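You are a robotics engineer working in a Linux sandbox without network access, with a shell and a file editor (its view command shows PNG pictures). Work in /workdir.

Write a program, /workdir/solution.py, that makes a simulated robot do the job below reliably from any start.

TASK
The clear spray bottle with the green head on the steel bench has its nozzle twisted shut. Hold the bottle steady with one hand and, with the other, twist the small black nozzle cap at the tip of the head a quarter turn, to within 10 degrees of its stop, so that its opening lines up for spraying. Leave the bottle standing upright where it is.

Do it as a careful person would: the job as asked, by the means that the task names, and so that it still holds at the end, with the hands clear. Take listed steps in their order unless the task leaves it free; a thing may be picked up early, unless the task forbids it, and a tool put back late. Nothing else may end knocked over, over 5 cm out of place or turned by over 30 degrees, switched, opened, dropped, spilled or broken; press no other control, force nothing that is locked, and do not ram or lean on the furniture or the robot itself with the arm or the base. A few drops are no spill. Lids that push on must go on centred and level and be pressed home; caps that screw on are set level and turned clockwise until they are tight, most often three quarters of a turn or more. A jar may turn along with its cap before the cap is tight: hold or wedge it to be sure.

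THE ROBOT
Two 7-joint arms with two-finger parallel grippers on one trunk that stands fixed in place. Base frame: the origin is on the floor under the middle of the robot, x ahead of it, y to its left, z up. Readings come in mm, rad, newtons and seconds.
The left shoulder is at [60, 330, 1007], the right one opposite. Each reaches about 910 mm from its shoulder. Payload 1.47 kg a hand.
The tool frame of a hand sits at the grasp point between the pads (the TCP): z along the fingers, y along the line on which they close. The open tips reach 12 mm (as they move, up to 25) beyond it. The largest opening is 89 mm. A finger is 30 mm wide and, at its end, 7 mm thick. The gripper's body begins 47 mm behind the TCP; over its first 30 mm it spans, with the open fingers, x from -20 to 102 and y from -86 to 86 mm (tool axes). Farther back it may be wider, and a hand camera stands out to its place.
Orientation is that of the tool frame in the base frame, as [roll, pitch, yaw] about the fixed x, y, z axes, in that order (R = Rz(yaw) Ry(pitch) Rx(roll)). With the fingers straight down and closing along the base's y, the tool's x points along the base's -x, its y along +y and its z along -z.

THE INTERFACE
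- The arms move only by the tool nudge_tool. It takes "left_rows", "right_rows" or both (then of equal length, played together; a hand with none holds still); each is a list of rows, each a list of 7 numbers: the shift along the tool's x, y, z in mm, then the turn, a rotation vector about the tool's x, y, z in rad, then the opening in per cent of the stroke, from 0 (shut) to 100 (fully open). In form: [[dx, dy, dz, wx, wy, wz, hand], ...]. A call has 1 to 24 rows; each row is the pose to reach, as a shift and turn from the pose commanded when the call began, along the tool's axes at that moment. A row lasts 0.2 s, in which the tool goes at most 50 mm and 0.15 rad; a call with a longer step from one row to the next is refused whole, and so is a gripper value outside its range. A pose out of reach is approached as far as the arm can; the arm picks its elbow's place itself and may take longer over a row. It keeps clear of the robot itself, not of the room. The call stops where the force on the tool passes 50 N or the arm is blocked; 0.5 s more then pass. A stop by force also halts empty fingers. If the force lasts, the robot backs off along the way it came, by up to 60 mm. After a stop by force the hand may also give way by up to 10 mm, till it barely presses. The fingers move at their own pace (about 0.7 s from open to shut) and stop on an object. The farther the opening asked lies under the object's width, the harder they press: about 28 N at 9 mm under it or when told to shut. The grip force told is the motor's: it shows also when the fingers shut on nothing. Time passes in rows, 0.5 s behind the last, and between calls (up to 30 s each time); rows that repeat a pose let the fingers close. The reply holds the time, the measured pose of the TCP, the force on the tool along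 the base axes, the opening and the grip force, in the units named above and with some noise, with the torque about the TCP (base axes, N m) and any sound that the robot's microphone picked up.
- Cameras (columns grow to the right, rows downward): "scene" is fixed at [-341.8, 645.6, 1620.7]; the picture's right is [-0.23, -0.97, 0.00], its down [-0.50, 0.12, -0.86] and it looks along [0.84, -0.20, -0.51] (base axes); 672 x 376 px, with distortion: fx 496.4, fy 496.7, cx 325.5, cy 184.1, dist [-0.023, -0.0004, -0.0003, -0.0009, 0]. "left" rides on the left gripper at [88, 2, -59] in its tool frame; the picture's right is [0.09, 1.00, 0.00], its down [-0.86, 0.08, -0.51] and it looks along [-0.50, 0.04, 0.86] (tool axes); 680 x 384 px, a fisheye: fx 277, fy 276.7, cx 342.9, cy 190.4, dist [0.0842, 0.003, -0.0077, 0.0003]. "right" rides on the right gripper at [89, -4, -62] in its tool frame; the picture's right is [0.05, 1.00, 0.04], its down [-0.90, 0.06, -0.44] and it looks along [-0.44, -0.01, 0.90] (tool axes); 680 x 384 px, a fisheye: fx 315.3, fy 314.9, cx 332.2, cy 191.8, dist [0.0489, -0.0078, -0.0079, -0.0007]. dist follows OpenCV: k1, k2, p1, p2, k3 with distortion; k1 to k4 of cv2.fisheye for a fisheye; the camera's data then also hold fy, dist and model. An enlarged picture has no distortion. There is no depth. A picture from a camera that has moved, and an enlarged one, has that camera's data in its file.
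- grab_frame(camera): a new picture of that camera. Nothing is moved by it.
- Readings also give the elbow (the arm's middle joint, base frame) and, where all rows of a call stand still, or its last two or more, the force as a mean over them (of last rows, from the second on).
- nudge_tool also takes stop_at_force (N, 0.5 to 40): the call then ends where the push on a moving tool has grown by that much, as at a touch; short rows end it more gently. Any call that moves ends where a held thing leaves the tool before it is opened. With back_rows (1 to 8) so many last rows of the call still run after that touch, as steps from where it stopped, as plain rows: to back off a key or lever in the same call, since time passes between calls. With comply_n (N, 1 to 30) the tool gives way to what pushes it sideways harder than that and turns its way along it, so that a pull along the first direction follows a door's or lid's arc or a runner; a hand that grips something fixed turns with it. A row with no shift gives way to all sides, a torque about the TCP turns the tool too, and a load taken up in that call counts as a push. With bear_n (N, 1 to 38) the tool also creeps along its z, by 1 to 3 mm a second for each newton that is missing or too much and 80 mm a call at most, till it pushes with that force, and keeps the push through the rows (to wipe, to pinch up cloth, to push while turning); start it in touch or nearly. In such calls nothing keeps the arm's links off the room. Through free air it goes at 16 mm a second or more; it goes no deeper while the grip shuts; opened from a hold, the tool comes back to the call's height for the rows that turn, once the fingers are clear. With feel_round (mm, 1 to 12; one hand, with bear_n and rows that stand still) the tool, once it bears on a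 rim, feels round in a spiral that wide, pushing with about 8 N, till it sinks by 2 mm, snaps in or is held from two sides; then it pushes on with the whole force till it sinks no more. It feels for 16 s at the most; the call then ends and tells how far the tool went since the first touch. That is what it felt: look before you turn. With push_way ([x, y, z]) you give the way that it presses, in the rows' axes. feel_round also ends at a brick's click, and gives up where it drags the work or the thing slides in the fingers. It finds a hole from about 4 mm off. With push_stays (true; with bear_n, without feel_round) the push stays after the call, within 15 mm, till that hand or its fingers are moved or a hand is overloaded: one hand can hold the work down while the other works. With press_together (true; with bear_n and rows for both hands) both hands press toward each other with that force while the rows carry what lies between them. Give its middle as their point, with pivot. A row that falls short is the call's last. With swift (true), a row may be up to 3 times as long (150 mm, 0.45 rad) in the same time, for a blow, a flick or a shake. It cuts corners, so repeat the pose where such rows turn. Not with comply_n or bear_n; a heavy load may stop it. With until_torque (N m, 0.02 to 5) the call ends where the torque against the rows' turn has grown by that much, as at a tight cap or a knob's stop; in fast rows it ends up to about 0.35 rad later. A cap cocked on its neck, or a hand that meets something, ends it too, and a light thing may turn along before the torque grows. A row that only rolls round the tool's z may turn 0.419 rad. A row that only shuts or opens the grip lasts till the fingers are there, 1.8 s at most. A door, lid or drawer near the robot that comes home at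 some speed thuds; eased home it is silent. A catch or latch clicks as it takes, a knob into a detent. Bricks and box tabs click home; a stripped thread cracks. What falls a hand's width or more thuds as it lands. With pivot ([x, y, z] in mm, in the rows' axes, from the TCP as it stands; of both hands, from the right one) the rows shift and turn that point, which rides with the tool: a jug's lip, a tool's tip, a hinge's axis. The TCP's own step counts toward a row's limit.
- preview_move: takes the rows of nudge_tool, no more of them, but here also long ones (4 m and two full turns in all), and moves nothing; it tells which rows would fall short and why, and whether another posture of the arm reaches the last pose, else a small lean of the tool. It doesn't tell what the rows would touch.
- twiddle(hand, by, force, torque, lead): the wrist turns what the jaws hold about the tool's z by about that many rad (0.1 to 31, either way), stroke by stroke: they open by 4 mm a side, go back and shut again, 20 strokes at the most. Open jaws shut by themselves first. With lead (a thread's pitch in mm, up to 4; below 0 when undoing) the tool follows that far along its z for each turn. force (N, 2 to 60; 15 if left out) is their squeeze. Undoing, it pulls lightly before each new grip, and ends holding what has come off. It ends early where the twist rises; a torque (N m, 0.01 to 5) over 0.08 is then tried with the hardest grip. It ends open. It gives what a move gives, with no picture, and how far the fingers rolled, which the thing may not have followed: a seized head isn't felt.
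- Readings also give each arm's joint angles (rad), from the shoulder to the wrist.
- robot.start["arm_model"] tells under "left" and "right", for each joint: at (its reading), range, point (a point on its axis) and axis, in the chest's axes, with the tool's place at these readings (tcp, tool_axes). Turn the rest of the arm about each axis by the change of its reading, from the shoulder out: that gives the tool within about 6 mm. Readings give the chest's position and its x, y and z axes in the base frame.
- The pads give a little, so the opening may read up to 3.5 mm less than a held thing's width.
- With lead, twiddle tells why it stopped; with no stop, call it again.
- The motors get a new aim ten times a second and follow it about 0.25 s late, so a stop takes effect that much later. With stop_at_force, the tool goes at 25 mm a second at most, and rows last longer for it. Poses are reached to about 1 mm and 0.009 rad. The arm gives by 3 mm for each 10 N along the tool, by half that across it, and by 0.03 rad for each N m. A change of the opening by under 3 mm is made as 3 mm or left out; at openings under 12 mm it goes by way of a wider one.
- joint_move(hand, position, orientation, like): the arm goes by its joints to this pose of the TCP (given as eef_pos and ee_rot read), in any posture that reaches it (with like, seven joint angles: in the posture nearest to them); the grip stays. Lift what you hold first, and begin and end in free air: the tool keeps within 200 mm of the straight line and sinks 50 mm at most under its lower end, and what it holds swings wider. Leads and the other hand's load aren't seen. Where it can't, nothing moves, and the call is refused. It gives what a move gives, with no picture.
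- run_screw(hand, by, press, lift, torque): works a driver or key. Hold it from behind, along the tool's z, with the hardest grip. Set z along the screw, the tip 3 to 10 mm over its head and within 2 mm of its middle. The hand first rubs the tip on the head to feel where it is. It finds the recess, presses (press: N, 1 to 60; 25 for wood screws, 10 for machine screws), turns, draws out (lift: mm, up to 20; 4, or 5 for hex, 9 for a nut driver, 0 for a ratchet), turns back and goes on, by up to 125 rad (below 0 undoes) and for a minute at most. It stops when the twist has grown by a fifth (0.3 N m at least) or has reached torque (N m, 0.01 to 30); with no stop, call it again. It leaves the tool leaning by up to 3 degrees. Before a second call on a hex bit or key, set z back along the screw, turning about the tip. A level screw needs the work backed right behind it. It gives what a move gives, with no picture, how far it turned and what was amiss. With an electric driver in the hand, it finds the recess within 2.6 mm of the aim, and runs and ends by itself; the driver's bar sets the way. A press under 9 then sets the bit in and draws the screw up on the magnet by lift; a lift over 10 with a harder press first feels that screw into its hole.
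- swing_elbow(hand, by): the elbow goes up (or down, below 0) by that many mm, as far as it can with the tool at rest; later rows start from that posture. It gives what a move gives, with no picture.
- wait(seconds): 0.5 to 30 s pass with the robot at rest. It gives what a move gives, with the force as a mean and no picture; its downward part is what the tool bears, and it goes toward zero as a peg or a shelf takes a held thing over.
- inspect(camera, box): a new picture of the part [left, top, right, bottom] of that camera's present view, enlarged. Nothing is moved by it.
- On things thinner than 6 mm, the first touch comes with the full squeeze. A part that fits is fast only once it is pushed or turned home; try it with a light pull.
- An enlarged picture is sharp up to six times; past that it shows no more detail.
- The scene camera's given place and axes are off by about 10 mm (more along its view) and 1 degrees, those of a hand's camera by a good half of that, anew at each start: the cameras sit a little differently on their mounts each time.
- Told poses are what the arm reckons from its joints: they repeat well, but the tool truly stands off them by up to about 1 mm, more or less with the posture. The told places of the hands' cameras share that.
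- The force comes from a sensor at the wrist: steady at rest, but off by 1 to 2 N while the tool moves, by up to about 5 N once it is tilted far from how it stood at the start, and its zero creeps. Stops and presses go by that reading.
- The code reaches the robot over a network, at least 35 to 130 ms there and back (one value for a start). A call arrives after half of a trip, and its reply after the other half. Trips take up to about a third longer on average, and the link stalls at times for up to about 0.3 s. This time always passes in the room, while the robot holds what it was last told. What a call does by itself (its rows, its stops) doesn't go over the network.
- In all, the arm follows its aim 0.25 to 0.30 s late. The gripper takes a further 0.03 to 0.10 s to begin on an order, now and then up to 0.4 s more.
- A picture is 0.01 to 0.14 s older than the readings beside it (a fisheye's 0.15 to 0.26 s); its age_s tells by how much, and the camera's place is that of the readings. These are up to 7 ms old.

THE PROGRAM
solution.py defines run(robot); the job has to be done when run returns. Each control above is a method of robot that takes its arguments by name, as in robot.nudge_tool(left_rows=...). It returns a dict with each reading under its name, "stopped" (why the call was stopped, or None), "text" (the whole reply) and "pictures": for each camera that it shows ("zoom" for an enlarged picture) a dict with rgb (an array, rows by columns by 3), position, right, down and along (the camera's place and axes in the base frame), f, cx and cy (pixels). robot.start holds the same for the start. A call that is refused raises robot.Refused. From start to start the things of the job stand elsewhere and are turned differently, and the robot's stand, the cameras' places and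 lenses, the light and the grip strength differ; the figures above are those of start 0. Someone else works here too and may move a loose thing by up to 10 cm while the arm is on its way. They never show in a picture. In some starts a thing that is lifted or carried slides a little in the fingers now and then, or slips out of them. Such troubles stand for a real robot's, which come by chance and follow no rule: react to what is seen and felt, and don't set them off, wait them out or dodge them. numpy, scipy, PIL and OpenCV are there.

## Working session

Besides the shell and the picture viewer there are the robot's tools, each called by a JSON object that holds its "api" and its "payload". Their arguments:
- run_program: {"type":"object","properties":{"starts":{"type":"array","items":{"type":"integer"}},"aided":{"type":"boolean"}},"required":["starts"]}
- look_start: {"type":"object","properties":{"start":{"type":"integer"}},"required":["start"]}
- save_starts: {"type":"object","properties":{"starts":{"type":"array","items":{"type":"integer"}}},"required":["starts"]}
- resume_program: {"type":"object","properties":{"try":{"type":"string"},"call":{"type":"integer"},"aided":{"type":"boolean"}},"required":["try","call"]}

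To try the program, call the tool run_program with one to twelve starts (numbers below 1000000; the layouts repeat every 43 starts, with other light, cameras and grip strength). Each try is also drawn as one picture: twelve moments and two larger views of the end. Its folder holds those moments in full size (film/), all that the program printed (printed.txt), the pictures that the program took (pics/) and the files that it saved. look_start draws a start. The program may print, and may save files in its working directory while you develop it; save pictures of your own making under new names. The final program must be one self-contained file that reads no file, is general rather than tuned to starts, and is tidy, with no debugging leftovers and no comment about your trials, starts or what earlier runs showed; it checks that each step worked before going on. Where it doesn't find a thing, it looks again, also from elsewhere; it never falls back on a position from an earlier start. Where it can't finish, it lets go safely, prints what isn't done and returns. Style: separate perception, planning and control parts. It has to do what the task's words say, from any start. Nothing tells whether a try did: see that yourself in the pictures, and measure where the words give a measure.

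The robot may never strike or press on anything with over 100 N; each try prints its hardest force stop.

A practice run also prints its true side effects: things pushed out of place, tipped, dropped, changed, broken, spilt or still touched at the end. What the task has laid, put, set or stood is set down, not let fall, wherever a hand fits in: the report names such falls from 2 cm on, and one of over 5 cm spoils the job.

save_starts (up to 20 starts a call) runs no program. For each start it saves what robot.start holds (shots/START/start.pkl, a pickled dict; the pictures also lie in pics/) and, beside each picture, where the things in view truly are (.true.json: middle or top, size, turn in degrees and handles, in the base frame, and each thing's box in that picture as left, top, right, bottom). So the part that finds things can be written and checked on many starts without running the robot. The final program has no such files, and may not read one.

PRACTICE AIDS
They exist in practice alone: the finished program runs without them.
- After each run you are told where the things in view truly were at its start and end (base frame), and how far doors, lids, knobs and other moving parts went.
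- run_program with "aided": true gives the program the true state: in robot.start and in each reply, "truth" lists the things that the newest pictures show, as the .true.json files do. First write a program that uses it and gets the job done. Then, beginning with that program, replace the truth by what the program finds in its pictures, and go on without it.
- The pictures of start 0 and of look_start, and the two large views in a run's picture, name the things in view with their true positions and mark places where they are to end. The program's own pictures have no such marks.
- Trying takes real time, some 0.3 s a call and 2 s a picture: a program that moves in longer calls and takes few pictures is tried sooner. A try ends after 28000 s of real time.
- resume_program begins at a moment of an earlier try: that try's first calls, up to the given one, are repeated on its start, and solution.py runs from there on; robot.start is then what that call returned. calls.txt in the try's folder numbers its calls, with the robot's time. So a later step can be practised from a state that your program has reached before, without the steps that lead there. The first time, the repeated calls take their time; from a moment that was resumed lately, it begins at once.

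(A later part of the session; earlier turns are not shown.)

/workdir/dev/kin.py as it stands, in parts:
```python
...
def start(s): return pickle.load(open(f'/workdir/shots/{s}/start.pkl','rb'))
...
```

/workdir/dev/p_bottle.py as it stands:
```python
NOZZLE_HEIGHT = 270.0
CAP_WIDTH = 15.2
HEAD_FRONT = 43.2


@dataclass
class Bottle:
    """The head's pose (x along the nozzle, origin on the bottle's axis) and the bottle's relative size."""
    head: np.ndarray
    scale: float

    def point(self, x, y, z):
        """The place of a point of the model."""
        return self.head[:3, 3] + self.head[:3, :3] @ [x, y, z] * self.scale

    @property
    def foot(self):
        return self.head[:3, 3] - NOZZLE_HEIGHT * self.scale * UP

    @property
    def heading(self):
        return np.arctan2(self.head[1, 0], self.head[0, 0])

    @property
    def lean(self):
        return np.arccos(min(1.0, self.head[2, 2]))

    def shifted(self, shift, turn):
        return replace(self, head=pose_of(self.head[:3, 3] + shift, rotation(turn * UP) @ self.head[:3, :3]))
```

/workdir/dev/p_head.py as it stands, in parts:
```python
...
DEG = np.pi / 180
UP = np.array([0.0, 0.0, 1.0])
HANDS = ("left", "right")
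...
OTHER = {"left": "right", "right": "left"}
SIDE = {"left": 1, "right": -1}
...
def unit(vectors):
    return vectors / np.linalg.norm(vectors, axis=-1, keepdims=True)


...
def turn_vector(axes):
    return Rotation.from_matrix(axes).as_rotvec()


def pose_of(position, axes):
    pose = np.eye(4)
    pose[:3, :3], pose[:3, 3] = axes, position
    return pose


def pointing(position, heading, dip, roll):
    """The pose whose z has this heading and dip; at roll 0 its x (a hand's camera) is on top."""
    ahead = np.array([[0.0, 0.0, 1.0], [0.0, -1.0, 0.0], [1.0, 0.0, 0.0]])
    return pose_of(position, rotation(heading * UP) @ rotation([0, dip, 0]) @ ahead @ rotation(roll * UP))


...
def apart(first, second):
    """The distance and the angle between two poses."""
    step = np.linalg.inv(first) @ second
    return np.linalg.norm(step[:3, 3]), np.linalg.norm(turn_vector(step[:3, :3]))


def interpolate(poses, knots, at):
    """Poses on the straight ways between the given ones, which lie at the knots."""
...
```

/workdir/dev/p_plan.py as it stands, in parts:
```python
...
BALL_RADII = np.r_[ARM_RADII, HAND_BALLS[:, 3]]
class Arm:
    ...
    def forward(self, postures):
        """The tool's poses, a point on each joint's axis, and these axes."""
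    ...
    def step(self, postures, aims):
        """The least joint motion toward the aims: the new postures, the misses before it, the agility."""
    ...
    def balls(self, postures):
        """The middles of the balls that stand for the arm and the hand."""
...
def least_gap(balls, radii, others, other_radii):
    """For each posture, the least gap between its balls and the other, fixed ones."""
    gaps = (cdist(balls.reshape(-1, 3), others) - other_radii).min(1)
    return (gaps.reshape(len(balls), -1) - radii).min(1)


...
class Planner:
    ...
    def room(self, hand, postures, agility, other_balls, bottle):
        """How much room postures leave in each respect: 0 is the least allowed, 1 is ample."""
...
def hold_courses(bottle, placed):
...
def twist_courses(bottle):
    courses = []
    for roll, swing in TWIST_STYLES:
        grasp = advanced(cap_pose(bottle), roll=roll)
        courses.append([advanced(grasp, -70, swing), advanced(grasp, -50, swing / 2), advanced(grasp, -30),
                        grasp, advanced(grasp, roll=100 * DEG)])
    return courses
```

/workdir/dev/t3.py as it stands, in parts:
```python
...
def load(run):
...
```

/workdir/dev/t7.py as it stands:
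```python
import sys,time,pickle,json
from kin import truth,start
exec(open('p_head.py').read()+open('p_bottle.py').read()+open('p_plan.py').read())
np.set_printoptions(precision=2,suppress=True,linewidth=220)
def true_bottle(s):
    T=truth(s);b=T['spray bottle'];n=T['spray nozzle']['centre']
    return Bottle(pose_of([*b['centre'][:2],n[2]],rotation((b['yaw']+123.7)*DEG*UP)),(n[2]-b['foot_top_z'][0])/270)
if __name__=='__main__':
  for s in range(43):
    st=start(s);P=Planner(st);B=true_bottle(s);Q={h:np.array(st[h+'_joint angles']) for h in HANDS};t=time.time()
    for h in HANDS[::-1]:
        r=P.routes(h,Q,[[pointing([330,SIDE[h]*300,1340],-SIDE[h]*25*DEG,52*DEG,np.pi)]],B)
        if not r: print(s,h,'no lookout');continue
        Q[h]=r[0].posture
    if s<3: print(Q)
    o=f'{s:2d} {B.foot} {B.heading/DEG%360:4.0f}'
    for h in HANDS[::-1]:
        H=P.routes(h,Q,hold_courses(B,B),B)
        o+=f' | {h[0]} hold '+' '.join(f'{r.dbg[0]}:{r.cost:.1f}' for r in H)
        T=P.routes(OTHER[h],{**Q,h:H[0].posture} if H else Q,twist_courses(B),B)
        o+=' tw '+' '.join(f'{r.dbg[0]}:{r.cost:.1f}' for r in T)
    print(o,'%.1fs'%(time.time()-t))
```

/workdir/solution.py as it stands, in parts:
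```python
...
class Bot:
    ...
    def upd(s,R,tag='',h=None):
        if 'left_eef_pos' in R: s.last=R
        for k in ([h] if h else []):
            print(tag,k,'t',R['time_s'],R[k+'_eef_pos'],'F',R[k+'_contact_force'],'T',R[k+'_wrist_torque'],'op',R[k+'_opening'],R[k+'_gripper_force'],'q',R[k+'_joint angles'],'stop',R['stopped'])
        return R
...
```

```bash
cd /workdir/dev && cat > t8.py <<'EOF'
exec(open('t7.py').read().split("if __name__")[0])
rng=np.random.default_rng(0)
names='bottle joint agil own other armh handh'.split()
def family(P,h,course,B,n=150):
    arm=P.arms[h];q=rng.uniform([-1.3,-.8,-1.3,.5,-3,-1.4,-3],[1.3,1,1.3,2.5,3,2.5,3],(n,7));aim=np.tile(course[0],(n,1,1))
    for _ in range(30):
        q,m,a=arm.step(q,aim);q=np.clip(q,arm.low+.25,arm.high-.25)
    q=q[m<.002]
    if not len(q): return None
    rooms=[];balls=[];ok=np.ones(len(q),bool);qs=[]
    for p in interpolate(course,np.arange(len(course)),np.linspace(0,len(course)-1,6*(len(course)-1)+1)):
        aim=np.tile(p,(len(q),1,1));q,m,a=arm.step(arm.step(q,aim)[0],aim);ok&=m<.03
        rooms.append(P.room(h,q,a,np.zeros((20,3))-1e4,B));balls.append(arm.balls(q));qs.append(q)
    r=np.min(rooms,0);r[:,0]=1;ok&=r.min(1)>0
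    if not ok.any(): return None
    c=((1-np.minimum(r,1))**2).sum(1)
    return c[ok],r[ok],np.array(balls)[:,ok],np.array(qs)[:,ok]
def swivel(b):
    s,e,w=b[1],b[4],b[9];a=unit(w-s);u=unit(UP-a*a[2]);l=np.cross(u,a)
    return np.arctan2((e-s)@l,(e-s)@u)/DEG
if __name__=='__main__':
 for s in range(43):
    st=start(s);P=Planner(st);B=true_bottle(s);res=[];o=''
    for h in HANDS[::-1]:
        H=[family(P,h,c,B) for c in hold_courses(B,B)];T=[family(P,OTHER[h],c,B) for c in twist_courses(B)]
        o+=f' |{h[0]} '+' '.join(f'{i}:{f[0].min():.1f}' for i,f in enumerate(H) if f)+' tw '+' '.join(f'{i}:{f[0].min():.1f}' for i,f in enumerate(T) if f)
        for (i,a),(j,b) in product(enumerate(H),enumerate(T)):
            if a is None or b is None: continue
            for k in np.argsort(a[0])[:25]:
                bb=b[2][::4];g=least_gap(bb.reshape(-1,20,3),BALL_RADII,a[2][-1,k],BALL_RADII).reshape(len(bb),-1).min(0)
                c=a[0][k]+b[0]+(1-np.minimum(1,(g-5)/25))**2;m=c.argmin()
                res.append((c[m],h,i,j,g[m],swivel(a[2][-1,k]),swivel(b[2][-1,m]),a[3][-1,k],b[3][-1,m]))
    print(s,B.foot,round(B.heading/DEG%360),o)
    if res: r=min(res,key=lambda r:r[0]);print('      %.1f %s h%d t%d gap %.0f sw %.0f %.0f'%r[:7],r[7].round(1),r[8].round(1))
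EOF
time python3 t8.py
```

```text
0 [525. 857. 819.] 230  |r  tw 0:0.1 1:0.1 2:1.2 |l 0:0.1 1:0.2 2:0.7 3:0.4 tw 
1 [748. 137. 813.] 138  |r 0:0.2 1:0.5 2:0.8 3:1.0 tw 0:0.0 1:0.0 2:0.0 |l 0:0.1 1:0.3 2:0.8 3:0.4 tw 
      0.5 right h1 t0 gap 33 sw 48 -16 [-2.  -1.1  2.1  1.3 -1.1 -0.1 -1.2] [ 1.   0.3 -1.   2.1  2.3  1.1 -2.5]
2 [564. 130. 890.] 145  |r 0:0.0 1:0.1 2:0.5 3:0.5 tw 0:0.2 1:0.3 2:0.3 |l 0:0.0 1:0.1 2:0.4 3:0.3 tw 
      0.2 right h0 t0 gap 37 sw 77 1 [-1.4 -1.1  1.4  1.6 -1.6 -0.7 -0.5] [ 0.3 -0.6 -0.   2.5  2.3  0.5 -2.5]
3 [793.  24. 807.] 176  |r 0:0.1 1:0.5 2:0.8 3:1.0 tw 0:0.0 1:0.0 2:0.0 |l  tw 0:0.0 1:0.1 2:0.0
      0.6 right h0 t0 gap 14 sw 82 -10 [ 1.1  1.4 -1.5  1.4  2.5  1.2  1.7] [ 0.9  0.7 -0.3  1.7  0.8 -0.9 -0.5]
4 [ 469. -321.  813.] 42  |r 0:0.1 1:0.3 2:1.0 3:0.9 4:0.1 5:0.4 6:1.1 7:0.9 tw  |l 0:0.1 1:0.3 2:0.8 3:0.4 tw 
5 [792. -59. 796.] 110  |r 0:0.1 1:0.8 2:1.0 3:0.5 tw 0:0.0 2:0.1 |l 0:0.1 1:0.3 2:0.9 3:0.9 tw 
      0.5 right h3 t0 gap 33 sw 85 -31 [ 1.3  1.5 -1.5  1.5 -0.7  0.   2.2] [ 0.7  0.9 -0.7  1.3  2.2  1.4 -2.2]
6 [824. -81. 818.] 181  |r 0:0.1 1:0.3 2:1.1 3:0.7 tw 0:0.1 1:0.0 2:0.0 |l  tw 0:0.2 1:0.8 2:0.1
      0.8 right h3 t0 gap 30 sw -80 -79 [ 2.6 -1.5 -1.7  1.4  0.4  0.2 -1.9] [-1.7 -1.3  1.6  1.4 -0.3 -0.   1.4]
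7 [781. 124. 801.] 81  |r  tw  |l 0:0.1 1:0.3 2:0.8 3:0.4 tw 
8 [559. -30. 908.] 116  |r 0:0.0 1:0.1 2:0.4 3:0.3 tw 0:0.0 1:0.0 2:0.0 |l 0:0.0 1:0.0 2:0.3 3:0.2 tw 
      0.1 right h1 t0 gap 50 sw -73 26 [-0.5  1.2  1.9  2.3 -2.3  1.9 -1.4] [ 2.  -0.4 -1.7  2.1 -1.4 -0.8  0.6]
9 [681.  43. 817.] 163  |r 0:0.1 1:0.3 2:1.8 3:1.1 tw 0:0.1 1:0.1 2:1.4 |l 0:0.1 1:0.3 2:0.7 3:0.4 tw 0:0.0 1:0.6 2:0.2
      0.1 left h0 t0 gap 25 sw -80 51 [-1.6 -1.4  1.6  1.5  0.4  0.8 -2. ] [-1.3 -0.9  1.8  1.7 -1.   0.7  2.2]
10 [588. -73. 903.] 190  |r 0:0.0 1:0.1 2:0.4 3:0.3 tw 0:0.0 1:0.0 2:0.6 |l 4:0.4 5:0.2 6:0.3 7:0.2 tw 0:0.0 1:0.7 2:0.0
      0.0 right h0 t0 gap 40 sw -83 -38 [ 2.3 -1.2 -1.3  1.7  2.2 -0.8 -0.3] [ 1.6  0.8 -0.9  1.2  2.1 -1.  -1.6]
11 [547. -91. 804.] 99  |r 0:0.1 1:0.8 2:1.3 3:0.9 tw 0:0.0 1:0.0 2:0.0 |l 0:0.1 1:0.3 2:1.0 3:0.9 tw 
      0.2 right h0 t0 gap 22 sw -82 -27 [-0.5  1.4  1.7  2.3 -2.3  2.2 -1.2] [ 1.5  0.5 -1.3  2.2  2.1  1.6 -2.4]
12 [ 705. -199.  794.] 108  |r 0:0.1 1:0.4 2:1.0 3:0.5 tw 0:0.0 1:0.5 2:0.0 |l 0:0.1 1:0.4 2:0.9 3:0.6 tw 
      0.3 right h0 t0 gap 21 sw 90 -23 [ 1.3  1.5 -1.7  1.9 -1.3 -0.7 -0.5] [ 0.9  0.7 -0.6  1.5  2.3  1.2 -2.3]
13 [ 654. -106.  803.] 151  |r 0:0.1 1:0.8 2:1.4 3:1.2 tw 0:0.0 1:0.1 |l 0:0.1 1:0.3 2:0.9 3:0.4 tw 0:0.0 1:1.4 2:0.1
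      0.4 right h0 t0 gap 21 sw 89 -51 [ 1.7  1.5 -1.6  2.2  2.5  1.1  1.9] [-1.5 -0.9  1.9  2.2  0.  -0.9  0.7]
14 [823.  41. 812.] 179  |r 0:0.1 1:0.4 2:1.0 3:0.4 tw 0:0.0 1:0.0 2:0.0 |l  tw 0:0.0 1:0.1 2:0.0
      0.4 right h1 t0 gap 28 sw 71 -7 [ 0.9  1.4 -1.3  1.2  2.5  1.1  1.6] [ 0.7  0.8 -0.2  1.5  0.8 -0.8 -0.7]
15 [755.  68. 911.] 219  |r  tw 0:1.1 1:0.0 |l 4:0.1 5:0.1 6:0.3 7:0.3 tw 0:0.3 1:0.0 2:0.0
      0.1 left h5 t1 gap 65 sw -6 13 [ 0.1  0.8 -0.1  1.   1.4  1.4  1.4] [ 1.1  0.3 -0.7  1.6  2.5  0.4 -0.5]
16 [582.  18. 797.] 224  |r 0:0.1 1:0.3 2:1.2 3:1.1 tw 1:0.0 2:0.2 |l 4:0.1 5:0.3 6:0.8 7:0.4 tw 1:1.0 2:1.0
      1.1 left h4 t1 gap 66 sw -16 9 [ 0.9  0.4 -0.7  2.   1.6  1.1  1. ] [-0.3 -0.2  0.8  2.5  2.7  0.8 -0.9]
17 [ 388. -176.  883.] 134  |r 0:0.2 1:1.0 tw 0:0.1 1:0.0 2:0.0 |l 0:0.0 1:0.1 2:0.4 3:0.3 tw 0:0.0 2:0.1
      0.3 right h0 t0 gap 30 sw 31 8 [-0.1 -1.   0.4  2.7 -2.4 -0.3 -0.4] [ 2.2 -0.2 -0.8  2.5  0.7 -1.  -0.7]
18 [764.  51. 908.] 100  |r 0:0.0 1:0.1 2:0.6 3:0.6 tw 0:0.0 1:1.8 |l 0:0.0 1:0.1 2:0.4 3:0.6 tw 
      0.6 right h3 t0 gap 41 sw 72 -7 [-1.8 -1.3  1.8  1.1 -0.3  0.7  1.6] [ 0.1  0.7 -0.2  1.1  1.7  1.5 -1.9]
19 [ 703. -166.  809.] 72  |r 0:0.1 1:0.3 2:1.0 3:1.0 tw  |l 0:0.1 1:0.3 2:0.8 3:0.8 tw 
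20 [680.  14. 914.] 182  |r 0:0.0 1:0.1 2:0.4 3:0.7 tw 0:0.0 1:0.0 2:0.2 |l  tw 0:0.0 1:0.0 2:0.0
      0.0 right h0 t0 gap 39 sw -0 -20 [ 0.2  0.7  0.   1.1 -2.  -0.8 -1.4] [ 1.5  0.5 -0.8  1.7  1.4 -0.8 -1.1]
21 [786. -15. 803.] 134  |r 0:0.2 1:0.3 2:1.2 3:1.1 tw 0:0.0 1:0.1 2:0.0 |l 0:0.1 1:0.3 2:0.9 3:0.4 tw 
      0.3 right h1 t0 gap 30 sw 74 -19 [-2.  -1.3  1.7  1.5 -0.7 -0.5 -1.2] [ 0.9  0.5 -0.7  1.8  2.5  0.9 -2.5]
22 [812.  40. 876.] 202  |r 2:0.9 3:0.7 tw 0:0.5 1:0.0 2:0.6 |l  tw 0:0.5 1:0.3 2:0.9
      0.7 right h3 t1 gap 39 sw -78 30 [-0.2  1.5  1.4  0.8  0.2  0.8 -1.6] [ 0.1  0.7  0.8  1.4 -2.1  1.4  0.1]
23 [769.  76. 828.] 64  |r  tw  |l 0:0.1 1:0.2 2:0.7 3:0.4 tw 
24 [ 663. -219.  795.] 144  |r 0:0.1 1:0.8 2:2.0 3:1.4 tw 0:0.1 1:0.1 2:1.1 |l  tw 0:0.0 1:1.3 2:0.1
      0.9 right h0 t0 gap 21 sw -55 -87 [ 1.9 -1.  -1.8  2.2 -2.5  0.4 -1.6] [ 1.6  1.5 -1.6  1.8 -0.1 -0.8  1.4]
25 [ 634. -121.  917.] 158  |r 0:0.0 1:0.0 2:0.6 3:1.0 tw 0:0.0 1:0.0 2:0.0 |l  tw 0:0.0 1:0.1 2:0.6
      0.1 right h1 t0 gap 35 sw 67 1 [ 1.8  1.1 -1.8  2.3  2.3  1.1  1.6] [ 0.9  0.3  0.1  1.9  0.9 -0.8 -0.9]
26 [731.  69. 805.] 106  |r 0:0.1 1:0.4 2:1.3 3:1.0 tw 0:0.0 2:0.1 |l 0:0.1 1:0.3 2:1.0 3:1.2 tw 
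      0.7 right h1 t0 gap 32 sw -44 49 [ 0.2  1.1  0.9  1.3 -2.1  1.4 -1.2] [ 2.3 -0.9 -1.9  1.6  1.   0.8 -2.2]
27 [819. -35. 788.] 88  |r 0:0.7 1:0.6 2:1.6 3:1.5 tw  |l 0:0.1 1:0.4 2:1.3 3:1.2 tw 
28 [694. -99. 879.] 71  |r 0:0.0 1:0.1 2:0.7 3:0.5 tw  |l 0:0.0 1:0.1 2:0.4 3:0.3 tw 
29 [ 729. -137.  803.] 213  |r 0:0.1 1:0.3 2:1.3 3:1.1 tw  |l 4:0.5 5:0.4 6:0.9 7:0.5 tw 0:1.1 1:0.7 2:0.4
      0.8 left h5 t2 gap 71 sw -67 3 [-2.4 -1.4  1.9  0.7  2.4  1.5  1.5] [ 0.7  0.1 -0.6  2.2  2.5  0.8  0.7]
30 [ 611. -127.  815.] 211  |r 0:0.1 1:0.3 2:1.1 3:1.0 tw 1:0.0 |l 4:0.1 5:0.3 6:0.8 7:0.4 tw 1:0.6 2:0.6
      0.7 left h4 t2 gap 56 sw -9 8 [ 0.6  0.6 -0.3  1.5  1.4  1.1  1.2] [-0.1 -0.4  0.3  2.6  2.7  0.8  0.7]
31 [749. -25. 812.] 199  |r 0:0.1 1:0.4 2:1.3 3:1.0 tw 0:1.1 1:0.0 2:0.1 |l  tw 0:1.4 1:1.7
      1.0 right h3 t1 gap 28 sw -91 -52 [-0.6  1.7  1.5  1.5 -0.1  0.5 -1.6] [-1.6 -1.   1.9  1.5 -1.   0.6  0.3]
32 [697.  17. 906.] 107  |r 0:0.0 1:0.1 2:0.5 3:0.5 tw 0:0.0 1:1.1 2:0.8 |l 0:0.0 1:0.1 2:0.4 3:0.6 tw 
      0.2 right h1 t0 gap 28 sw -43 10 [-0.   0.8  1.2  1.6 -2.   1.4 -1.3] [-0.4  0.3  0.5  1.7  1.6  1.1 -2.1]
33 [727. -24. 913.] 161  |r 0:0.0 1:0.1 2:0.8 3:0.7 tw 0:0.0 1:0.0 2:0.1 |l 1:0.5 2:0.3 3:0.2 tw 0:0.0 1:0.9 2:0.9
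      0.0 right h0 t0 gap 40 sw 39 -5 [-2.3 -0.8  2.1  1.3 -1.4 -0.8 -1.4] [ 0.9  0.3 -0.3  2.   0.5 -0.7 -0.5]
34 [699. -94. 786.] 126  |r 0:0.1 1:0.3 2:1.2 3:1.4 tw 0:0.1 1:0.1 2:0.0 |l 0:0.1 1:0.3 2:0.9 3:0.4 tw 0:0.0 2:0.7
      0.3 right h0 t0 gap 21 sw 70 57 [-1.7 -1.2  1.6  2.  -0.9 -0.6 -1.2] [-0.5  1.1  1.2  2.  -0.6 -0.6 -0.7]
35 [741. 159. 804.] 204  |r 0:0.1 1:0.4 2:1.3 tw 0:0.0 1:0.0 2:0.0 |l  tw 0:0.6 1:1.1 2:0.4
      0.4 right h0 t0 gap 22 sw -90 -49 [-0.   1.6  1.6  0.9 -0.8  0.7  2.2] [-1.8 -1.1  2.1  1.6  1.9 -0.7 -0.9]
36 [ 589. -169.  800.] 166  |r 0:0.1 1:0.6 2:1.8 3:1.2 tw 0:0.0 1:0.0 2:0.0 |l  tw 0:0.6 1:0.8 2:0.2
      1.2 right h1 t0 gap 30 sw -75 -87 [-1.4  1.4  1.4  2.3 -2.5  0.2 -2.1] [-1.  -1.5  1.4  2.1 -0.3 -0.3  1.6]
37 [644.  81. 901.] 174  |r 0:0.0 1:0.1 2:0.5 3:1.0 tw 0:0.0 1:0.0 2:0.0 |l 0:0.0 1:0.1 2:0.3 3:0.3 tw 0:0.0 1:0.0 2:0.5
      0.0 right h0 t0 gap 38 sw 37 1 [ 1.   0.7 -1.   1.5 -1.3 -0.9 -1.5] [-0.1  0.   0.9  2.3  0.9 -0.9 -0.8]
38 [656.  -5. 901.] 112  |r 0:0.0 1:0.1 2:0.6 3:0.4 tw 0:0.0 1:0.0 2:0.3 |l 0:0.0 1:0.1 2:0.3 3:0.5 tw 
      0.1 right h1 t1 gap 32 sw -75 35 [-0.3  1.2  1.7  1.9 -2.4  1.8 -1.5] [-0.6  0.7  0.9  1.4 -1.9 -0.8 -0.6]
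39 [ 591. -136.  872.] 66  |r 0:0.0 1:0.1 2:0.6 3:0.6 tw 0:0.5 1:2.3 |l 0:0.0 1:0.1 2:0.4 3:0.6 tw 
      1.0 right h1 t0 gap 26 sw -30 25 [ 0.1  0.6  1.   1.7 -1.5  1.9 -0.9] [ 0.   0.9  0.5  0.9  1.1  1.6 -1.9]
40 [ 617. -158.  899.] 160  |r 0:0.0 1:0.1 2:0.8 3:1.3 tw 0:0.0 1:0.0 2:0.0 |l  tw 0:0.0 1:0.4 2:0.3
      0.2 right h1 t0 gap 27 sw 61 4 [-1.4 -1.   1.3  2.4  2.3  1.2  1.5] [ 0.9  0.4  0.2  1.7  1.  -0.9 -1. ]
41 [587. -13. 882.] 141  |r 0:0.0 1:0.1 2:0.6 3:1.0 tw 0:0.1 1:0.0 2:0.3 |l 0:0.0 1:0.1 2:0.4 3:0.3 tw 0:0.0 2:0.9
      0.1 right h0 t0 gap 33 sw 20 -6 [-1.3 -0.3  1.7  2.  -2.3 -0.1 -0.5] [-0.5 -0.1  0.9  2.5 -0.4 -0.9  0.2]
42 [736. -74. 901.] 112  |r 0:0.0 1:0.1 2:0.4 3:0.2 tw 0:0.0 1:0.4 2:0.6 |l 0:0.0 1:0.1 2:0.3 3:0.2 tw 
      0.2 right h3 t0 gap 49 sw 79 24 [-1.6 -1.3  1.5  1.8 -1.1 -0.1  2.4] [-0.4  0.5  0.9  1.5  1.5  0.7 -2.1]
real	1m26.704s
user	1m25.999s
sys	0m0.579s
```

```bash
cd /workdir/dev && cat > e4.py <<'EOF'

def swivel(b):
    s,e,w=b[1],b[4],b[9];a=unit(w-s);u=unit(UP-a*a[2]);l=np.cross(u,a)
    return np.arctan2((e-s)@l,(e-s)@u)/DEG
def run(robot):
    import pickle,re
    np.set_printoptions(precision=2,suppress=True,linewidth=220)
    P=Planner(robot.start);S={'r':robot.start};log=[]
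    q=lambda h:np.array(S['r'][h+'_joint angles'])
    pose=lambda h:pose_of(S['r'][h+'_eef_pos'],Rotation.from_euler('xyz',S['r'][h+'_ee_rot']).as_matrix())
    def rows(h,ps):
        d=np.linalg.inv(pose(h))@np.array(ps);return np.c_[d[:,:3,3],turn_vector(d[:,:3,:3]),np.full(len(d),100)].tolist()
    def go(h,p):
        d,a=apart(pose(h),p);n=int(max(d/40,a/.12))+1;ps=interpolate([pose(h),p],[0,1],np.linspace(0,1,n+1))[1:]
        for i in range(0,n,20): S['r']=robot.nudge_tool(**{h+'_rows':rows(h,ps[i:i+20])})
        print('go',h,q(h),'sw %.1f'%swivel(P.arms[h].balls(q(h)[None])[0]),S['r'][h+'_elbow'],P.arms[h].balls(q(h)[None])[0,4],S['r']['stopped'])
    def sw(h,by):
        q0=q(h);e0=S['r'][h+'_elbow'][2];t=S['r']['time_s'];p=pose(h)
        try: S['r']=robot.swing_elbow(hand=h,by=by)
        except robot.Refused as e: print('refused',by,e);return
        log.append((h,q0,q(h),by))
        print('  swing',by,'got %.1f'%(S['r'][h+'_elbow'][2]-e0),q(h),'sw %.1f'%swivel(P.arms[h].balls(q(h)[None])[0]),'dt %.1f'%(S['r']['time_s']-t),np.array(apart(p,pose(h))),S['r']['stopped'],S['r']['text'][:60].replace('\n',' '))
    go('left',pointing([300,430,1340],0,90*DEG,270*DEG))
    go('right',pointing([300,-330,1340],0,90*DEG,270*DEG))
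    go('right',pointing([400,-330,1300],0,55*DEG,270*DEG))
    for by in (-3,-10,-30,-40,40,100,-20,100): sw('right',by)
    go('right',pointing([480,-330,1200],0,50*DEG,300*DEG))
    for by in (-20,-60,200): sw('right',by)
    go('right',pointing([480,-330,1200],0,50*DEG,260*DEG))
    for by in (-20,-60,200): sw('right',by)
    go('right',pointing([480,-330,1200],0,50*DEG,270*DEG))
    for by in (-80,200): sw('right',by)
    go('right',pointing([480,-330,1200],0,50*DEG,260*DEG))
    for by in (-80,-200,300): sw('right',by)
    go('left',pointing([480,330,1200],0,50*DEG,300*DEG))
    for by in (-80,200): sw('left',by)
    go('left',pointing([480,330,1200],0,50*DEG,280*DEG))
    for by in (-80,200): sw('left',by)
    go('left',pointing([480,330,1200],0,50*DEG,300*DEG))
    for by in (-80,200): sw('left',by)
    go('right',pointing([560,-60,1050],45*DEG,25*DEG,200*DEG))
    go('left',pointing([560,230,1190],-35*DEG,30*DEG,300*DEG))
    go('left',pointing([560,180,1190],-35*DEG,0,360*DEG))
    ob=P.arms['right'].balls(q('right')[None])[0]
    for tgt in ([520,-150,1190],[560,-150,1190],[620,-150,1190],[620,-150,1120],[560,-150,1100],[520,-150,1050],[500,-200,1290],[620,-200,1060],[480,-250,1350]):
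        p=pose('left').copy();p[:3,3]=tgt;ps=interpolate([pose('left'),p],[0,1],np.linspace(0,1,25))[1:]
        t=robot.preview_move(left_rows=rows('left',ps))['text'];qq=q('left')[None];g=[]
        for a in ps:
            for _ in range(2): qq=P.arms['left'].step(qq,a[None])[0]
            d=cdist(P.arms['left'].balls(qq)[0],ob)-BALL_RADII-BALL_RADII[:,None];g.append((round(d.min()),*map(int,np.unravel_index(d.argmin(),d.shape))))
        m=re.search(r'rows? (\d+)',t);k=int(m[1]) if m else None
        print(tgt,t[:170],g[max(0,k-3):k+1] if k else min(g))
    pickle.dump(log,open('log.pkl','wb'))
EOF
cat p_head.py p_bottle.py p_plan.py e4.py > ../solution.py
```

```text
(no output)
```

{"api": "run_program", "payload": {"starts": [14], "aided": true}}

```text
start 14: the program crashed; ended at 58 s after 39 calls; force stops 0; side effects: none; picture: runs/010_start14/film.png
truly, at the start (base frame, mm): spray bottle middle [823.0, 41.0, 931.0], turned 55.0 degrees; spray nozzle middle [773.0, 42.0, 1081.0], turned to 0.0 degrees (shut 0.0, open 90.0)
truly, at the end (base frame, mm): spray bottle middle [823.0, 41.0, 931.0], turned 55.0 degrees; spray nozzle middle [773.0, 42.0, 1081.0], turned to 0.0 degrees (shut 0.0, open 90.0); spray trigger middle [790.0, 41.0, 1053.0], turned to -0.0 degrees (shut 0.0, open 20.0); spray head middle [818.0, 41.0, 1060.0], turned 55.0 degrees; dish brush middle [668.0, -257.0, 831.0], turned -165.0 degrees; used fork middle [913.0, 6.0, 822.0], turned -127.0 degrees; used teaspoon middle [930.0, -69.0, 818.0], turned -134.0 degrees; sponge middle [528.0, -447.0, 827.0]
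truly, parts that move: spray nozzle turns from 0 (shut) to 90 (open) degrees: 0 at the start, 0 to 0 on the way, 0 at the end; dryer start button slides from 0 (shut) to 4 (open) mm: -0 at the start, -0 to -0 on the way, -0 at the end; spray trigger turns from 0 (shut) to 20 (open) degrees: -0 at the start, -0 to -0 on the way, -0 at the end
0.6   2.19 -0.89  1.2  -1.09] sw -57.6 dt 2.3 [1.19 0.  ] None time_s: 44.1 left_eef_pos: [316.4, 352.4, 1306.2] left_ee_ro
go left [ 2.22 -0.95 -0.38  1.2  -0.85  2.73 -3.08] sw 133.2 [202.1, 485.2, 1216.8] [ 202.66  484.78 1217.57] None
  swing -80 got 1.0 [ 2.22 -0.95 -0.38  1.2  -0.85  2.73 -3.08] sw 133.2 dt 0.9 [0.17 0.  ] None time_s: 45.9 left_eef_pos: [318.5, 352.0, 1304.9] left_ee_ro
  swing 200 got 0.0 [ 2.22 -0.95 -0.38  1.2  -0.85  2.73 -3.08] sw 133.2 dt 0.9 [0.1 0. ] None time_s: 46.8 left_eef_pos: [318.5, 352.1, 1304.9] left_ee_ro
go left [ 2.22 -0.95 -0.38  1.2  -0.85  2.73 -3.08] sw 133.2 [202.0, 485.0, 1217.8] [ 202.66  484.78 1217.57] None
  swing -80 got 0.0 [ 2.22 -0.95 -0.38  1.2  -0.85  2.73 -3.08] sw 133.2 dt 0.9 [0. 0.] None time_s: 48.6 left_eef_pos: [318.5, 352.1, 1304.9] left_ee_ro
  swing 200 got 0.0 [ 2.22 -0.95 -0.38  1.2  -0.85  2.73 -3.08] sw 133.2 dt 0.9 [0. 0.] None time_s: 49.5 left_eef_pos: [318.5, 352.1, 1304.9] left_ee_ro
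go left [ 2.22 -0.95 -0.38  1.2  -0.85  2.73 -3.08] sw 133.2 [202.0, 485.0, 1217.8] [ 202.66  484.78 1217.57] None
  swing -80 got 0.0 [ 2.22 -0.95 -0.38  1.2  -0.85  2.73 -3.08] sw 133.2 dt 0.9 [0. 0.] None time_s: 51.3 left_eef_pos: [318.5, 352.1, 1304.9] left_ee_ro
  swing 200 got 0.0 [ 2.22 -0.95 -0.38  1.2  -0.85  2.73 -3.08] sw 133.2 dt 1.1 [0. 0.] None time_s: 52.4 left_eef_pos: [318.5, 352.1, 1304.9] left_ee_ro
go right [ 1.97 -0.79 -1.52  2.19 -2.04  0.11 -1.58] sw -48.2 [187.9, -501.0, 1214.2] [ 188.01 -500.59 1214.65] None
go left [ 2.22 -0.95 -0.38  1.2  -0.85  2.73 -3.08] sw 133.2 [202.0, 484.9, 1218.0] [ 202.66  484.78 1217.57] None
Traceback (most recent call last):
  File "solution.py", line 316, in run
    go('left',pointing([560,180,1190],-35*DEG,0,360*DEG))
    ~~^^^^^^^^^^^^^^^^^^^^^^^^^^^^^^^^^^^^^^^^^^^^^^^^^^^
  File "solution.py", line 288, in go
    for i in range(0,n,20): S['r']=robot.nudge_tool(**{h+'_rows':rows(h,ps[i:i+20])})
                                   ~~~~~~~~~~~~~~~~^^^^^^^^^^^^^^^^^^^^^^^^^^^^^^^^^^
Refused: row 1 steps farther than a row can; nothing moved
```

```bash
cd /workdir && sed 's/time_s.*//' runs/010_start14/printed.txt | head -36; python3 -c "
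import pickle
s=pickle.load(open('shots/14/start.pkl','rb'));print(s['text'])"
```

```text
go left [ 2.22 -0.94 -0.38  1.19 -0.84  2.73 -3.06] sw 133.2 [201.2, 483.8, 1219.1] [ 201.17  484.46 1218.81] None
go right [ 0.61 -0.35 -0.33  1.15 -0.14  2.31 -1.37] sw -23.5 [27.2, -374.1, 1298.8] [  26.59 -374.34 1299.5 ] None
go right [ 0.61 -0.77 -0.25  1.9  -0.39  1.42 -1.24] sw -35.3 [-70.0, -437.1, 1253.1] [ -69.95 -436.61 1252.79] None
  swing -3 got 0.0 [ 0.61 -0.77 -0.25  1.9  -0.39  1.41 -1.24] sw -35.3 dt 0.9 [0.24 0.  ] None 
  swing -10 got -8.1 [ 0.81 -0.81 -0.31  1.89 -0.52  1.47 -1.14] sw -47.5 dt 1.1 [0.58 0.  ] None 
  swing -30 got -28.0 [ 1.31 -0.95 -0.4   1.85 -0.84  1.71 -0.9 ] sw -79.1 dt 1.3 [0.44 0.  ] None 
  swing -40 got -37.0 [ 1.81 -1.11 -0.36  1.8  -1.15  2.07 -0.7 ] sw -112.9 dt 1.4 [0.22 0.  ] None 
  swing 40 got 36.0 [ 1.32 -0.95 -0.4   1.85 -0.85  1.72 -0.89] sw -79.5 dt 1.3 [0.32 0.  ] None 
  swing 100 got 46.1 [ 0.09 -0.72 -0.04  1.92 -0.06  1.33 -1.52] sw -5.0 dt 1.9 [0.42 0.  ] None 
  swing -20 got -17.3 [ 0.81 -0.81 -0.32  1.89 -0.53  1.47 -1.14] sw -47.8 dt 1.5 [0.91 0.  ] None 
  swing 100 got 16.1 [ 0.23 -0.73 -0.1   1.92 -0.15  1.34 -1.45] sw -13.0 dt 1.4 [0.8 0. ] None 
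go right [ 0.1  -0.67 -0.07  2.26 -0.08  0.85 -0.99] sw -4.6 [-81.0, -347.1, 1269.0] [ -81.13 -347.02 1268.64] None
  swing -20 got -16.0 [ 0.64 -0.76 -0.41  2.24 -0.53  0.95 -0.65] sw -31.2 dt 1.3 [0.62 0.  ] None 
  swing -60 got -59.9 [ 1.26 -1.03 -0.63  2.18 -1.02  1.32 -0.32] sw -68.6 dt 1.5 [0.61 0.  ] None 
  swing 200 got 75.9 [ 0.09 -0.67 -0.07  2.26 -0.08  0.85 -0.99] sw -4.5 dt 1.8 [0.49 0.  ] None 
go right [ 0.27 -0.68 -0.19  2.25 -0.22  0.88 -1.58] sw -13.1 [-77.0, -379.0, 1267.0] [ -76.79 -378.57 1266.99] None
  swing -20 got -17.0 [ 0.71 -0.78 -0.45  2.23 -0.58  0.99 -1.31] sw -35.0 dt 1.3 [0.65 0.  ] None 
  swing -60 got -56.9 [ 1.26 -1.03 -0.63  2.17 -1.01  1.32 -1.02] sw -68.8 dt 1.4 [0.73 0.  ] None 
  swing 200 got 75.9 [ 0.14 -0.67 -0.1   2.25 -0.12  0.86 -1.66] sw -6.9 dt 1.8 [1.06 0.  ] None 
go right [ 0.11 -0.68 -0.07  2.26 -0.09  0.85 -1.51] sw -5.2 [-81.0, -349.1, 1267.8] [ -81.19 -348.93 1268.48] None
  swing -80 got -75.8 [ 1.27 -1.04 -0.63  2.18 -1.02  1.32 -0.84] sw -69.3 dt 1.9 [0.64 0.  ] None 
  swing 200 got 76.0 [ 0.21 -0.68 -0.14  2.26 -0.17  0.86 -1.44] sw -10.0 dt 1.8 [0.71 0.  ] None 
go right [ 0.26 -0.68 -0.17  2.25 -0.22  0.87 -1.58] sw -12.0 [-77.0, -375.0, 1267.0] [ -77.44 -375.4  1267.22] None
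  swing -80 got -80.0 [ 1.31 -1.06 -0.63  2.17 -1.05  1.37 -0.99] sw -72.1 dt 1.8 [0.84 0.  ] None 
  swing -200 got -178.0 [ 2.78 -1.74 -0.09  2.19 -2.23  2.77 -1.08] sw -171.0 dt 2.2 [0.7 0. ] None 
  swing 300 got 206.0 [ 1.1  -0.94 -0.6   2.19 -0.89  1.2  -1.09] sw -57.6 dt 2.3 [1.19 0.  ] None 
go left [ 2.22 -0.95 -0.38  1.2  -0.85  2.73 -3.08] sw 133.2 [202.1, 485.2, 1216.8] [ 202.66  484.78 1217.57] None
  swing -80 got 1.0 [ 2.22 -0.95 -0.38  1.2  -0.85  2.73 -3.08] sw 133.2 dt 0.9 [0.17 0.  ] None 
  swing 200 got 0.0 [ 2.22 -0.95 -0.38  1.2  -0.85  2.73 -3.08] sw 133.2 dt 0.9 [0.1 0. ] None 
go left [ 2.22 -0.95 -0.38  1.2  -0.85  2.73 -3.08] sw 133.2 [202.0, 485.0, 1217.8] [ 202.66  484.78 1217.57] None
  swing -80 got 0.0 [ 2.22 -0.95 -0.38  1.2  -0.85  2.73 -3.08] sw 133.2 dt 0.9 [0. 0.] None 
  swing 200 got 0.0 [ 2.22 -0.95 -0.38  1.2  -0.85  2.73 -3.08] sw 133.2 dt 0.9 [0. 0.] None 
go left [ 2.22 -0.95 -0.38  1.2  -0.85  2.73 -3.08] sw 133.2 [202.0, 485.0, 1217.8] [ 202.66  484.78 1217.57] None
  swing -80 got 0.0 [ 2.22 -0.95 -0.38  1.2  -0.85  2.73 -3.08] sw 133.2 dt 0.9 [0. 0.] None 
  swing 200 got 0.0 [ 2.22 -0.95 -0.38  1.2  -0.85  2.73 -3.08] sw 133.2 dt 1.1 [0. 0.] None 
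go right [ 1.97 -0.79 -1.52  2.19 -2.04  0.11 -1.58] sw -48.2 [187.9, -501.0, 1214.2] [ 188.01 -500.59 1214.65] None
time_s: 0.0
left_eef_pos: [355.0, 163.9, 1227.3]
left_ee_rot: [3.141, 0.0, -3.138]
left_contact_force: [0.0, 0.0, 0.0]
left_wrist_torque: [0.0, 0.0, 0.0]
left_opening: 88.8
left_gripper_force: 0.1
left_joint angles: [1.227, -0.387, -0.485, 1.599, -0.185, 1.883, -2.423]
left_elbow: [59.9, 402.0, 1296.1]
right_eef_pos: [367.4, -135.3, 1192.1]
right_ee_rot: [-3.142, 0.0, -3.141]
right_contact_force: [0.0, 0.0, 0.0]
right_wrist_torque: [0.0, 0.0, 0.0]
right_opening: 88.8
right_gripper_force: 0.0
right_joint angles: [1.049, -0.325, -0.361, 1.689, -0.115, 1.756, -2.459]
right_elbow: [53.1, -380.1, 1300.0]
chest position: [0.0, 0.0, 1007.0]
chest axes: [[1.0, -0.0004, 0.0], [0.0004, 1.0, 0.0], [0.0, 0.0, 1.0]]
```

```bash
cd /workdir/dev && cat > t9.py <<'EOF'
exec(open('t8.py').read().split("\nif __name__")[0])
st=start(14);P=Planner(st);arm=P.arms['left'];q=np.array([st['left_joint angles']])
p0=arm.forward(q)[0][0];p=pointing([300,430,1340],0,90*DEG,270*DEG)
for a in interpolate([p0,p],[0,1],np.linspace(0,1,15)):
    for _ in range(2): q,m,ag=arm.step(q,a[None])
    print(q,ag,'%.0f'%swivel(arm.balls(q)[0]),arm.balls(q)[0,4],a[:3,3])
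print(arm.forward(np.array([[2.22,-0.94,-0.38,1.19,-0.84,2.73,-3.06]]))[0])
EOF
python3 t9.py; head -c 1500 ../runs/010_start14/calls.txt
```

```text
[[ 1.23 -0.39 -0.48  1.6  -0.18  1.88 -2.42]] [0.11] 21 [  60.46  401.81 1295.89] [ 355.4   164.11 1226.95]
[[ 1.24 -0.42 -0.5   1.59 -0.21  1.92 -2.54]] [0.11] 25 [  58.53  412.5  1293.02] [ 351.44  183.1  1235.02]
[[ 1.26 -0.46 -0.51  1.58 -0.24  1.96 -2.66]] [0.11] 29 [  57.31  422.72 1289.86] [ 347.48  202.1  1243.1 ]
[[ 1.28 -0.49 -0.53  1.56 -0.26  2.   -2.78]] [0.11] 34 [  56.84  432.45 1286.48] [ 343.53  221.09 1251.17]
[[ 1.3  -0.53 -0.54  1.54 -0.29  2.05 -2.9 ]] [0.11] 39 [  57.14  441.62 1282.94] [ 339.57  240.08 1259.25]
[[ 1.32 -0.56 -0.55  1.51 -0.32  2.09 -3.02]] [0.11] 45 [  58.23  450.18 1279.34] [ 335.61  259.07 1267.32]
[[ 1.35 -0.59 -0.56  1.48 -0.36  2.14 -3.14]] [0.11] 51 [  60.12  458.03 1275.74] [ 331.66  278.06 1275.4 ]
[[ 1.38 -0.61 -0.57  1.44 -0.39  2.19 -3.27]] [0.11] 57 [  62.78  465.08 1272.25] [ 327.7   297.06 1283.47]
[[ 1.41 -0.64 -0.58  1.4  -0.43  2.25 -3.39]] [0.1] 64 [  66.18  471.19 1269.  ] [ 323.74  316.05 1291.55]
[[ 1.44 -0.66 -0.58  1.35 -0.47  2.3  -3.51]] [0.1] 71 [  70.27  476.21 1266.1 ] [ 319.78  335.04 1299.62]
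[[ 1.48 -0.67 -0.58  1.3  -0.51  2.36 -3.64]] [0.1] 77 [  74.96  479.96 1263.72] [ 315.83  354.03 1307.7 ]
[[ 1.51 -0.68 -0.59  1.24 -0.55  2.42 -3.77]] [0.09] 84 [  80.14  482.24 1262.02] [ 311.87  373.02 1315.77]
[[ 1.55 -0.69 -0.58  1.17 -0.61  2.48 -3.91]] [0.09] 91 [  85.66  482.78 1261.2 ] [ 307.91  392.02 1323.85]
[[ 1.59 -0.69 -0.58  1.09 -0.67  2.54 -4.06]] [0.08] 97 [  91.33  481.24 1261.49] [ 303.96  411.01 1331.92]
[[ 1.62 -0.68 -0.58  1.   -0.74  2.61 -4.23]] [0.07] 103 [  96.92  477.14 1263.14] [ 300.  430. 1340.]
[[[  -0.44    0.9    -0.    316.15]
  [   0.9     0.44    0.    350.79]
  [   0.      0.     -1.   1306.56]
  [   0.      0.      0.      1.  ]]]
1 3.0 s nudge_tool
2 6.6 s nudge_tool
3 8.5 s nudge_tool
4 9.4 s swing_elbow
5 10.5 s swing_elbow
6 11.8 s swing_elbow
7 13.2 s swing_elbow
8 14.5 s swing_elbow
9 16.4 s swing_elbow
10 17.9 s swing_elbow
11 19.3 s swing_elbow
12 21.1 s nudge_tool
13 22.4 s swing_elbow
14 23.9 s swing_elbow
15 25.7 s swing_elbow
16 27.6 s nudge_tool
17 28.9 s swing_elbow
18 30.3 s swing_elbow
19 32.1 s swing_elbow
20 33.1 s nudge_tool
21 35.0 s swing_elbow
22 36.8 s swing_elbow
23 37.8 s nudge_tool
24 39.6 s swing_elbow
25 41.8 s swing_elbow
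26 44.1 s swing_elbow
27 45.0 s nudge_tool
28 45.9 s swing_elbow
29 46.8 s swing_elbow
30 47.7 s nudge_tool
31 48.6 s swing_elbow
32 49.5 s swing_elbow
33 50.4 s nudge_tool
34 51.3 s swing_elbow
35 52.4 s swing_elbow
36 56.1 s nudge_tool
37 57.0 s nudge_tool
38 57.8 s nudge_tool
```

View /workdir/runs/010_start14/film.png

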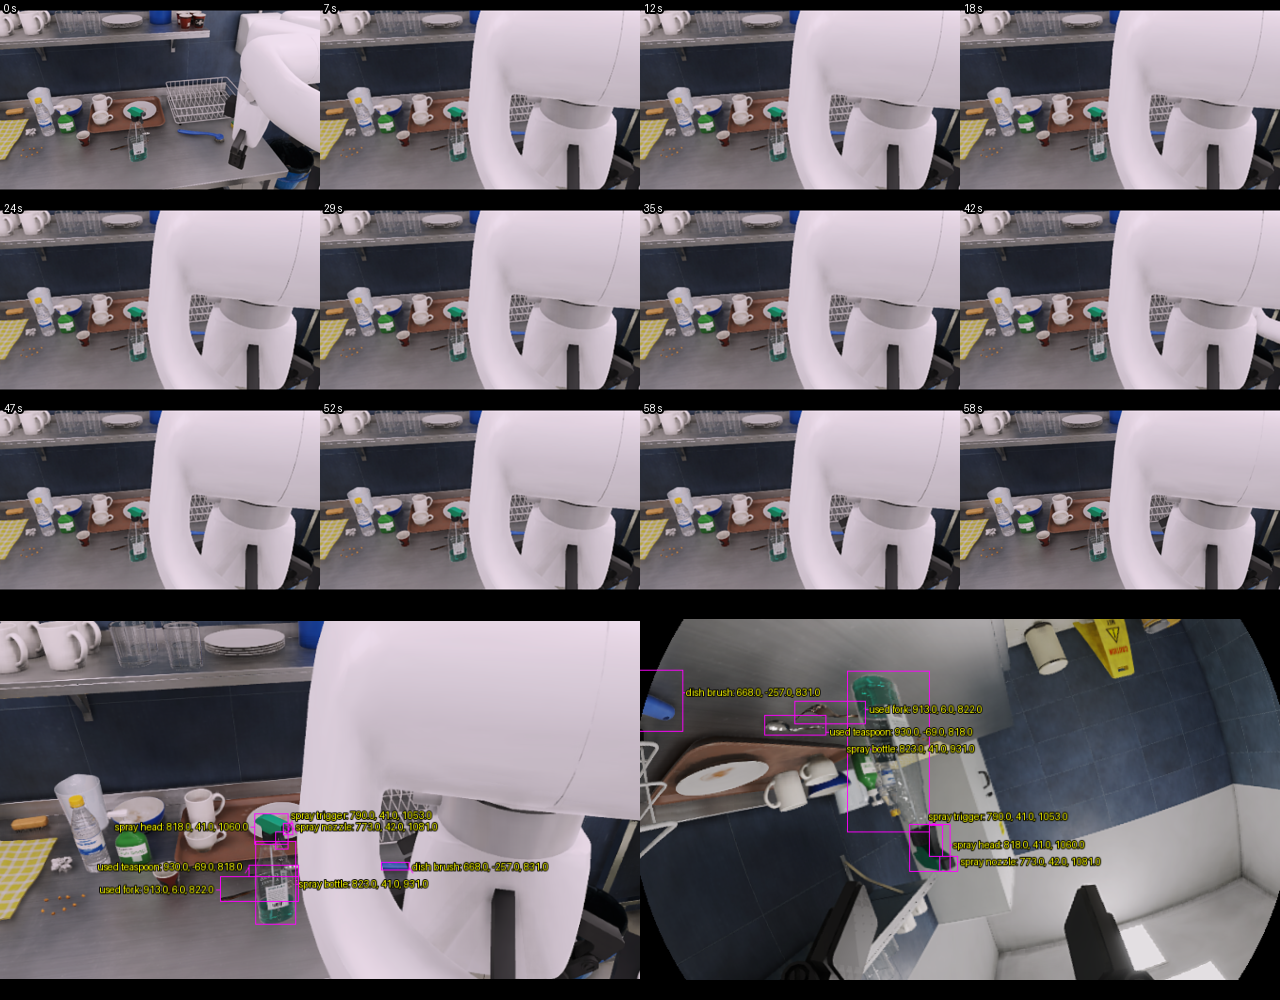

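```bash
cd /workdir/dev && python3 - <<'EOF'
s=open('e4.py').read()
a=s.index("    go('left',pointing([300,430");b=s.index("    ob=P.arms")
s=s[:a]+'''    go('left',pointing([330,300,1300],0,90*DEG,90*DEG))
    go('right',pointing([330,-300,1300],0,90*DEG,270*DEG))
    for h in HANDS:
        k=SIDE[h]
        go(h,pointing([480,330*k,1200],0,50*DEG,90*k*DEG));sw(h,200)
        for r in (60,90,120,90):
            go(h,pointing([480,330*k,1200],0,50*DEG,r*k*DEG))
            for by in (-50,200): sw(h,by)
    go('right',pointing([560,-60,1050],45*DEG,25*DEG,220*DEG));sw('right',200)
    go('left',pointing([560,230,1190],-35*DEG,30*DEG,60*DEG));sw('left',200)
    go('left',pointing([560,180,1190],-35*DEG,0,60*DEG));sw('left',200)
'''+s[b:]
open('e4.py','w').write(s)
EOF
cat p_head.py p_bottle.py p_plan.py e4.py > ../solution.py
```

```text
(no output)
```

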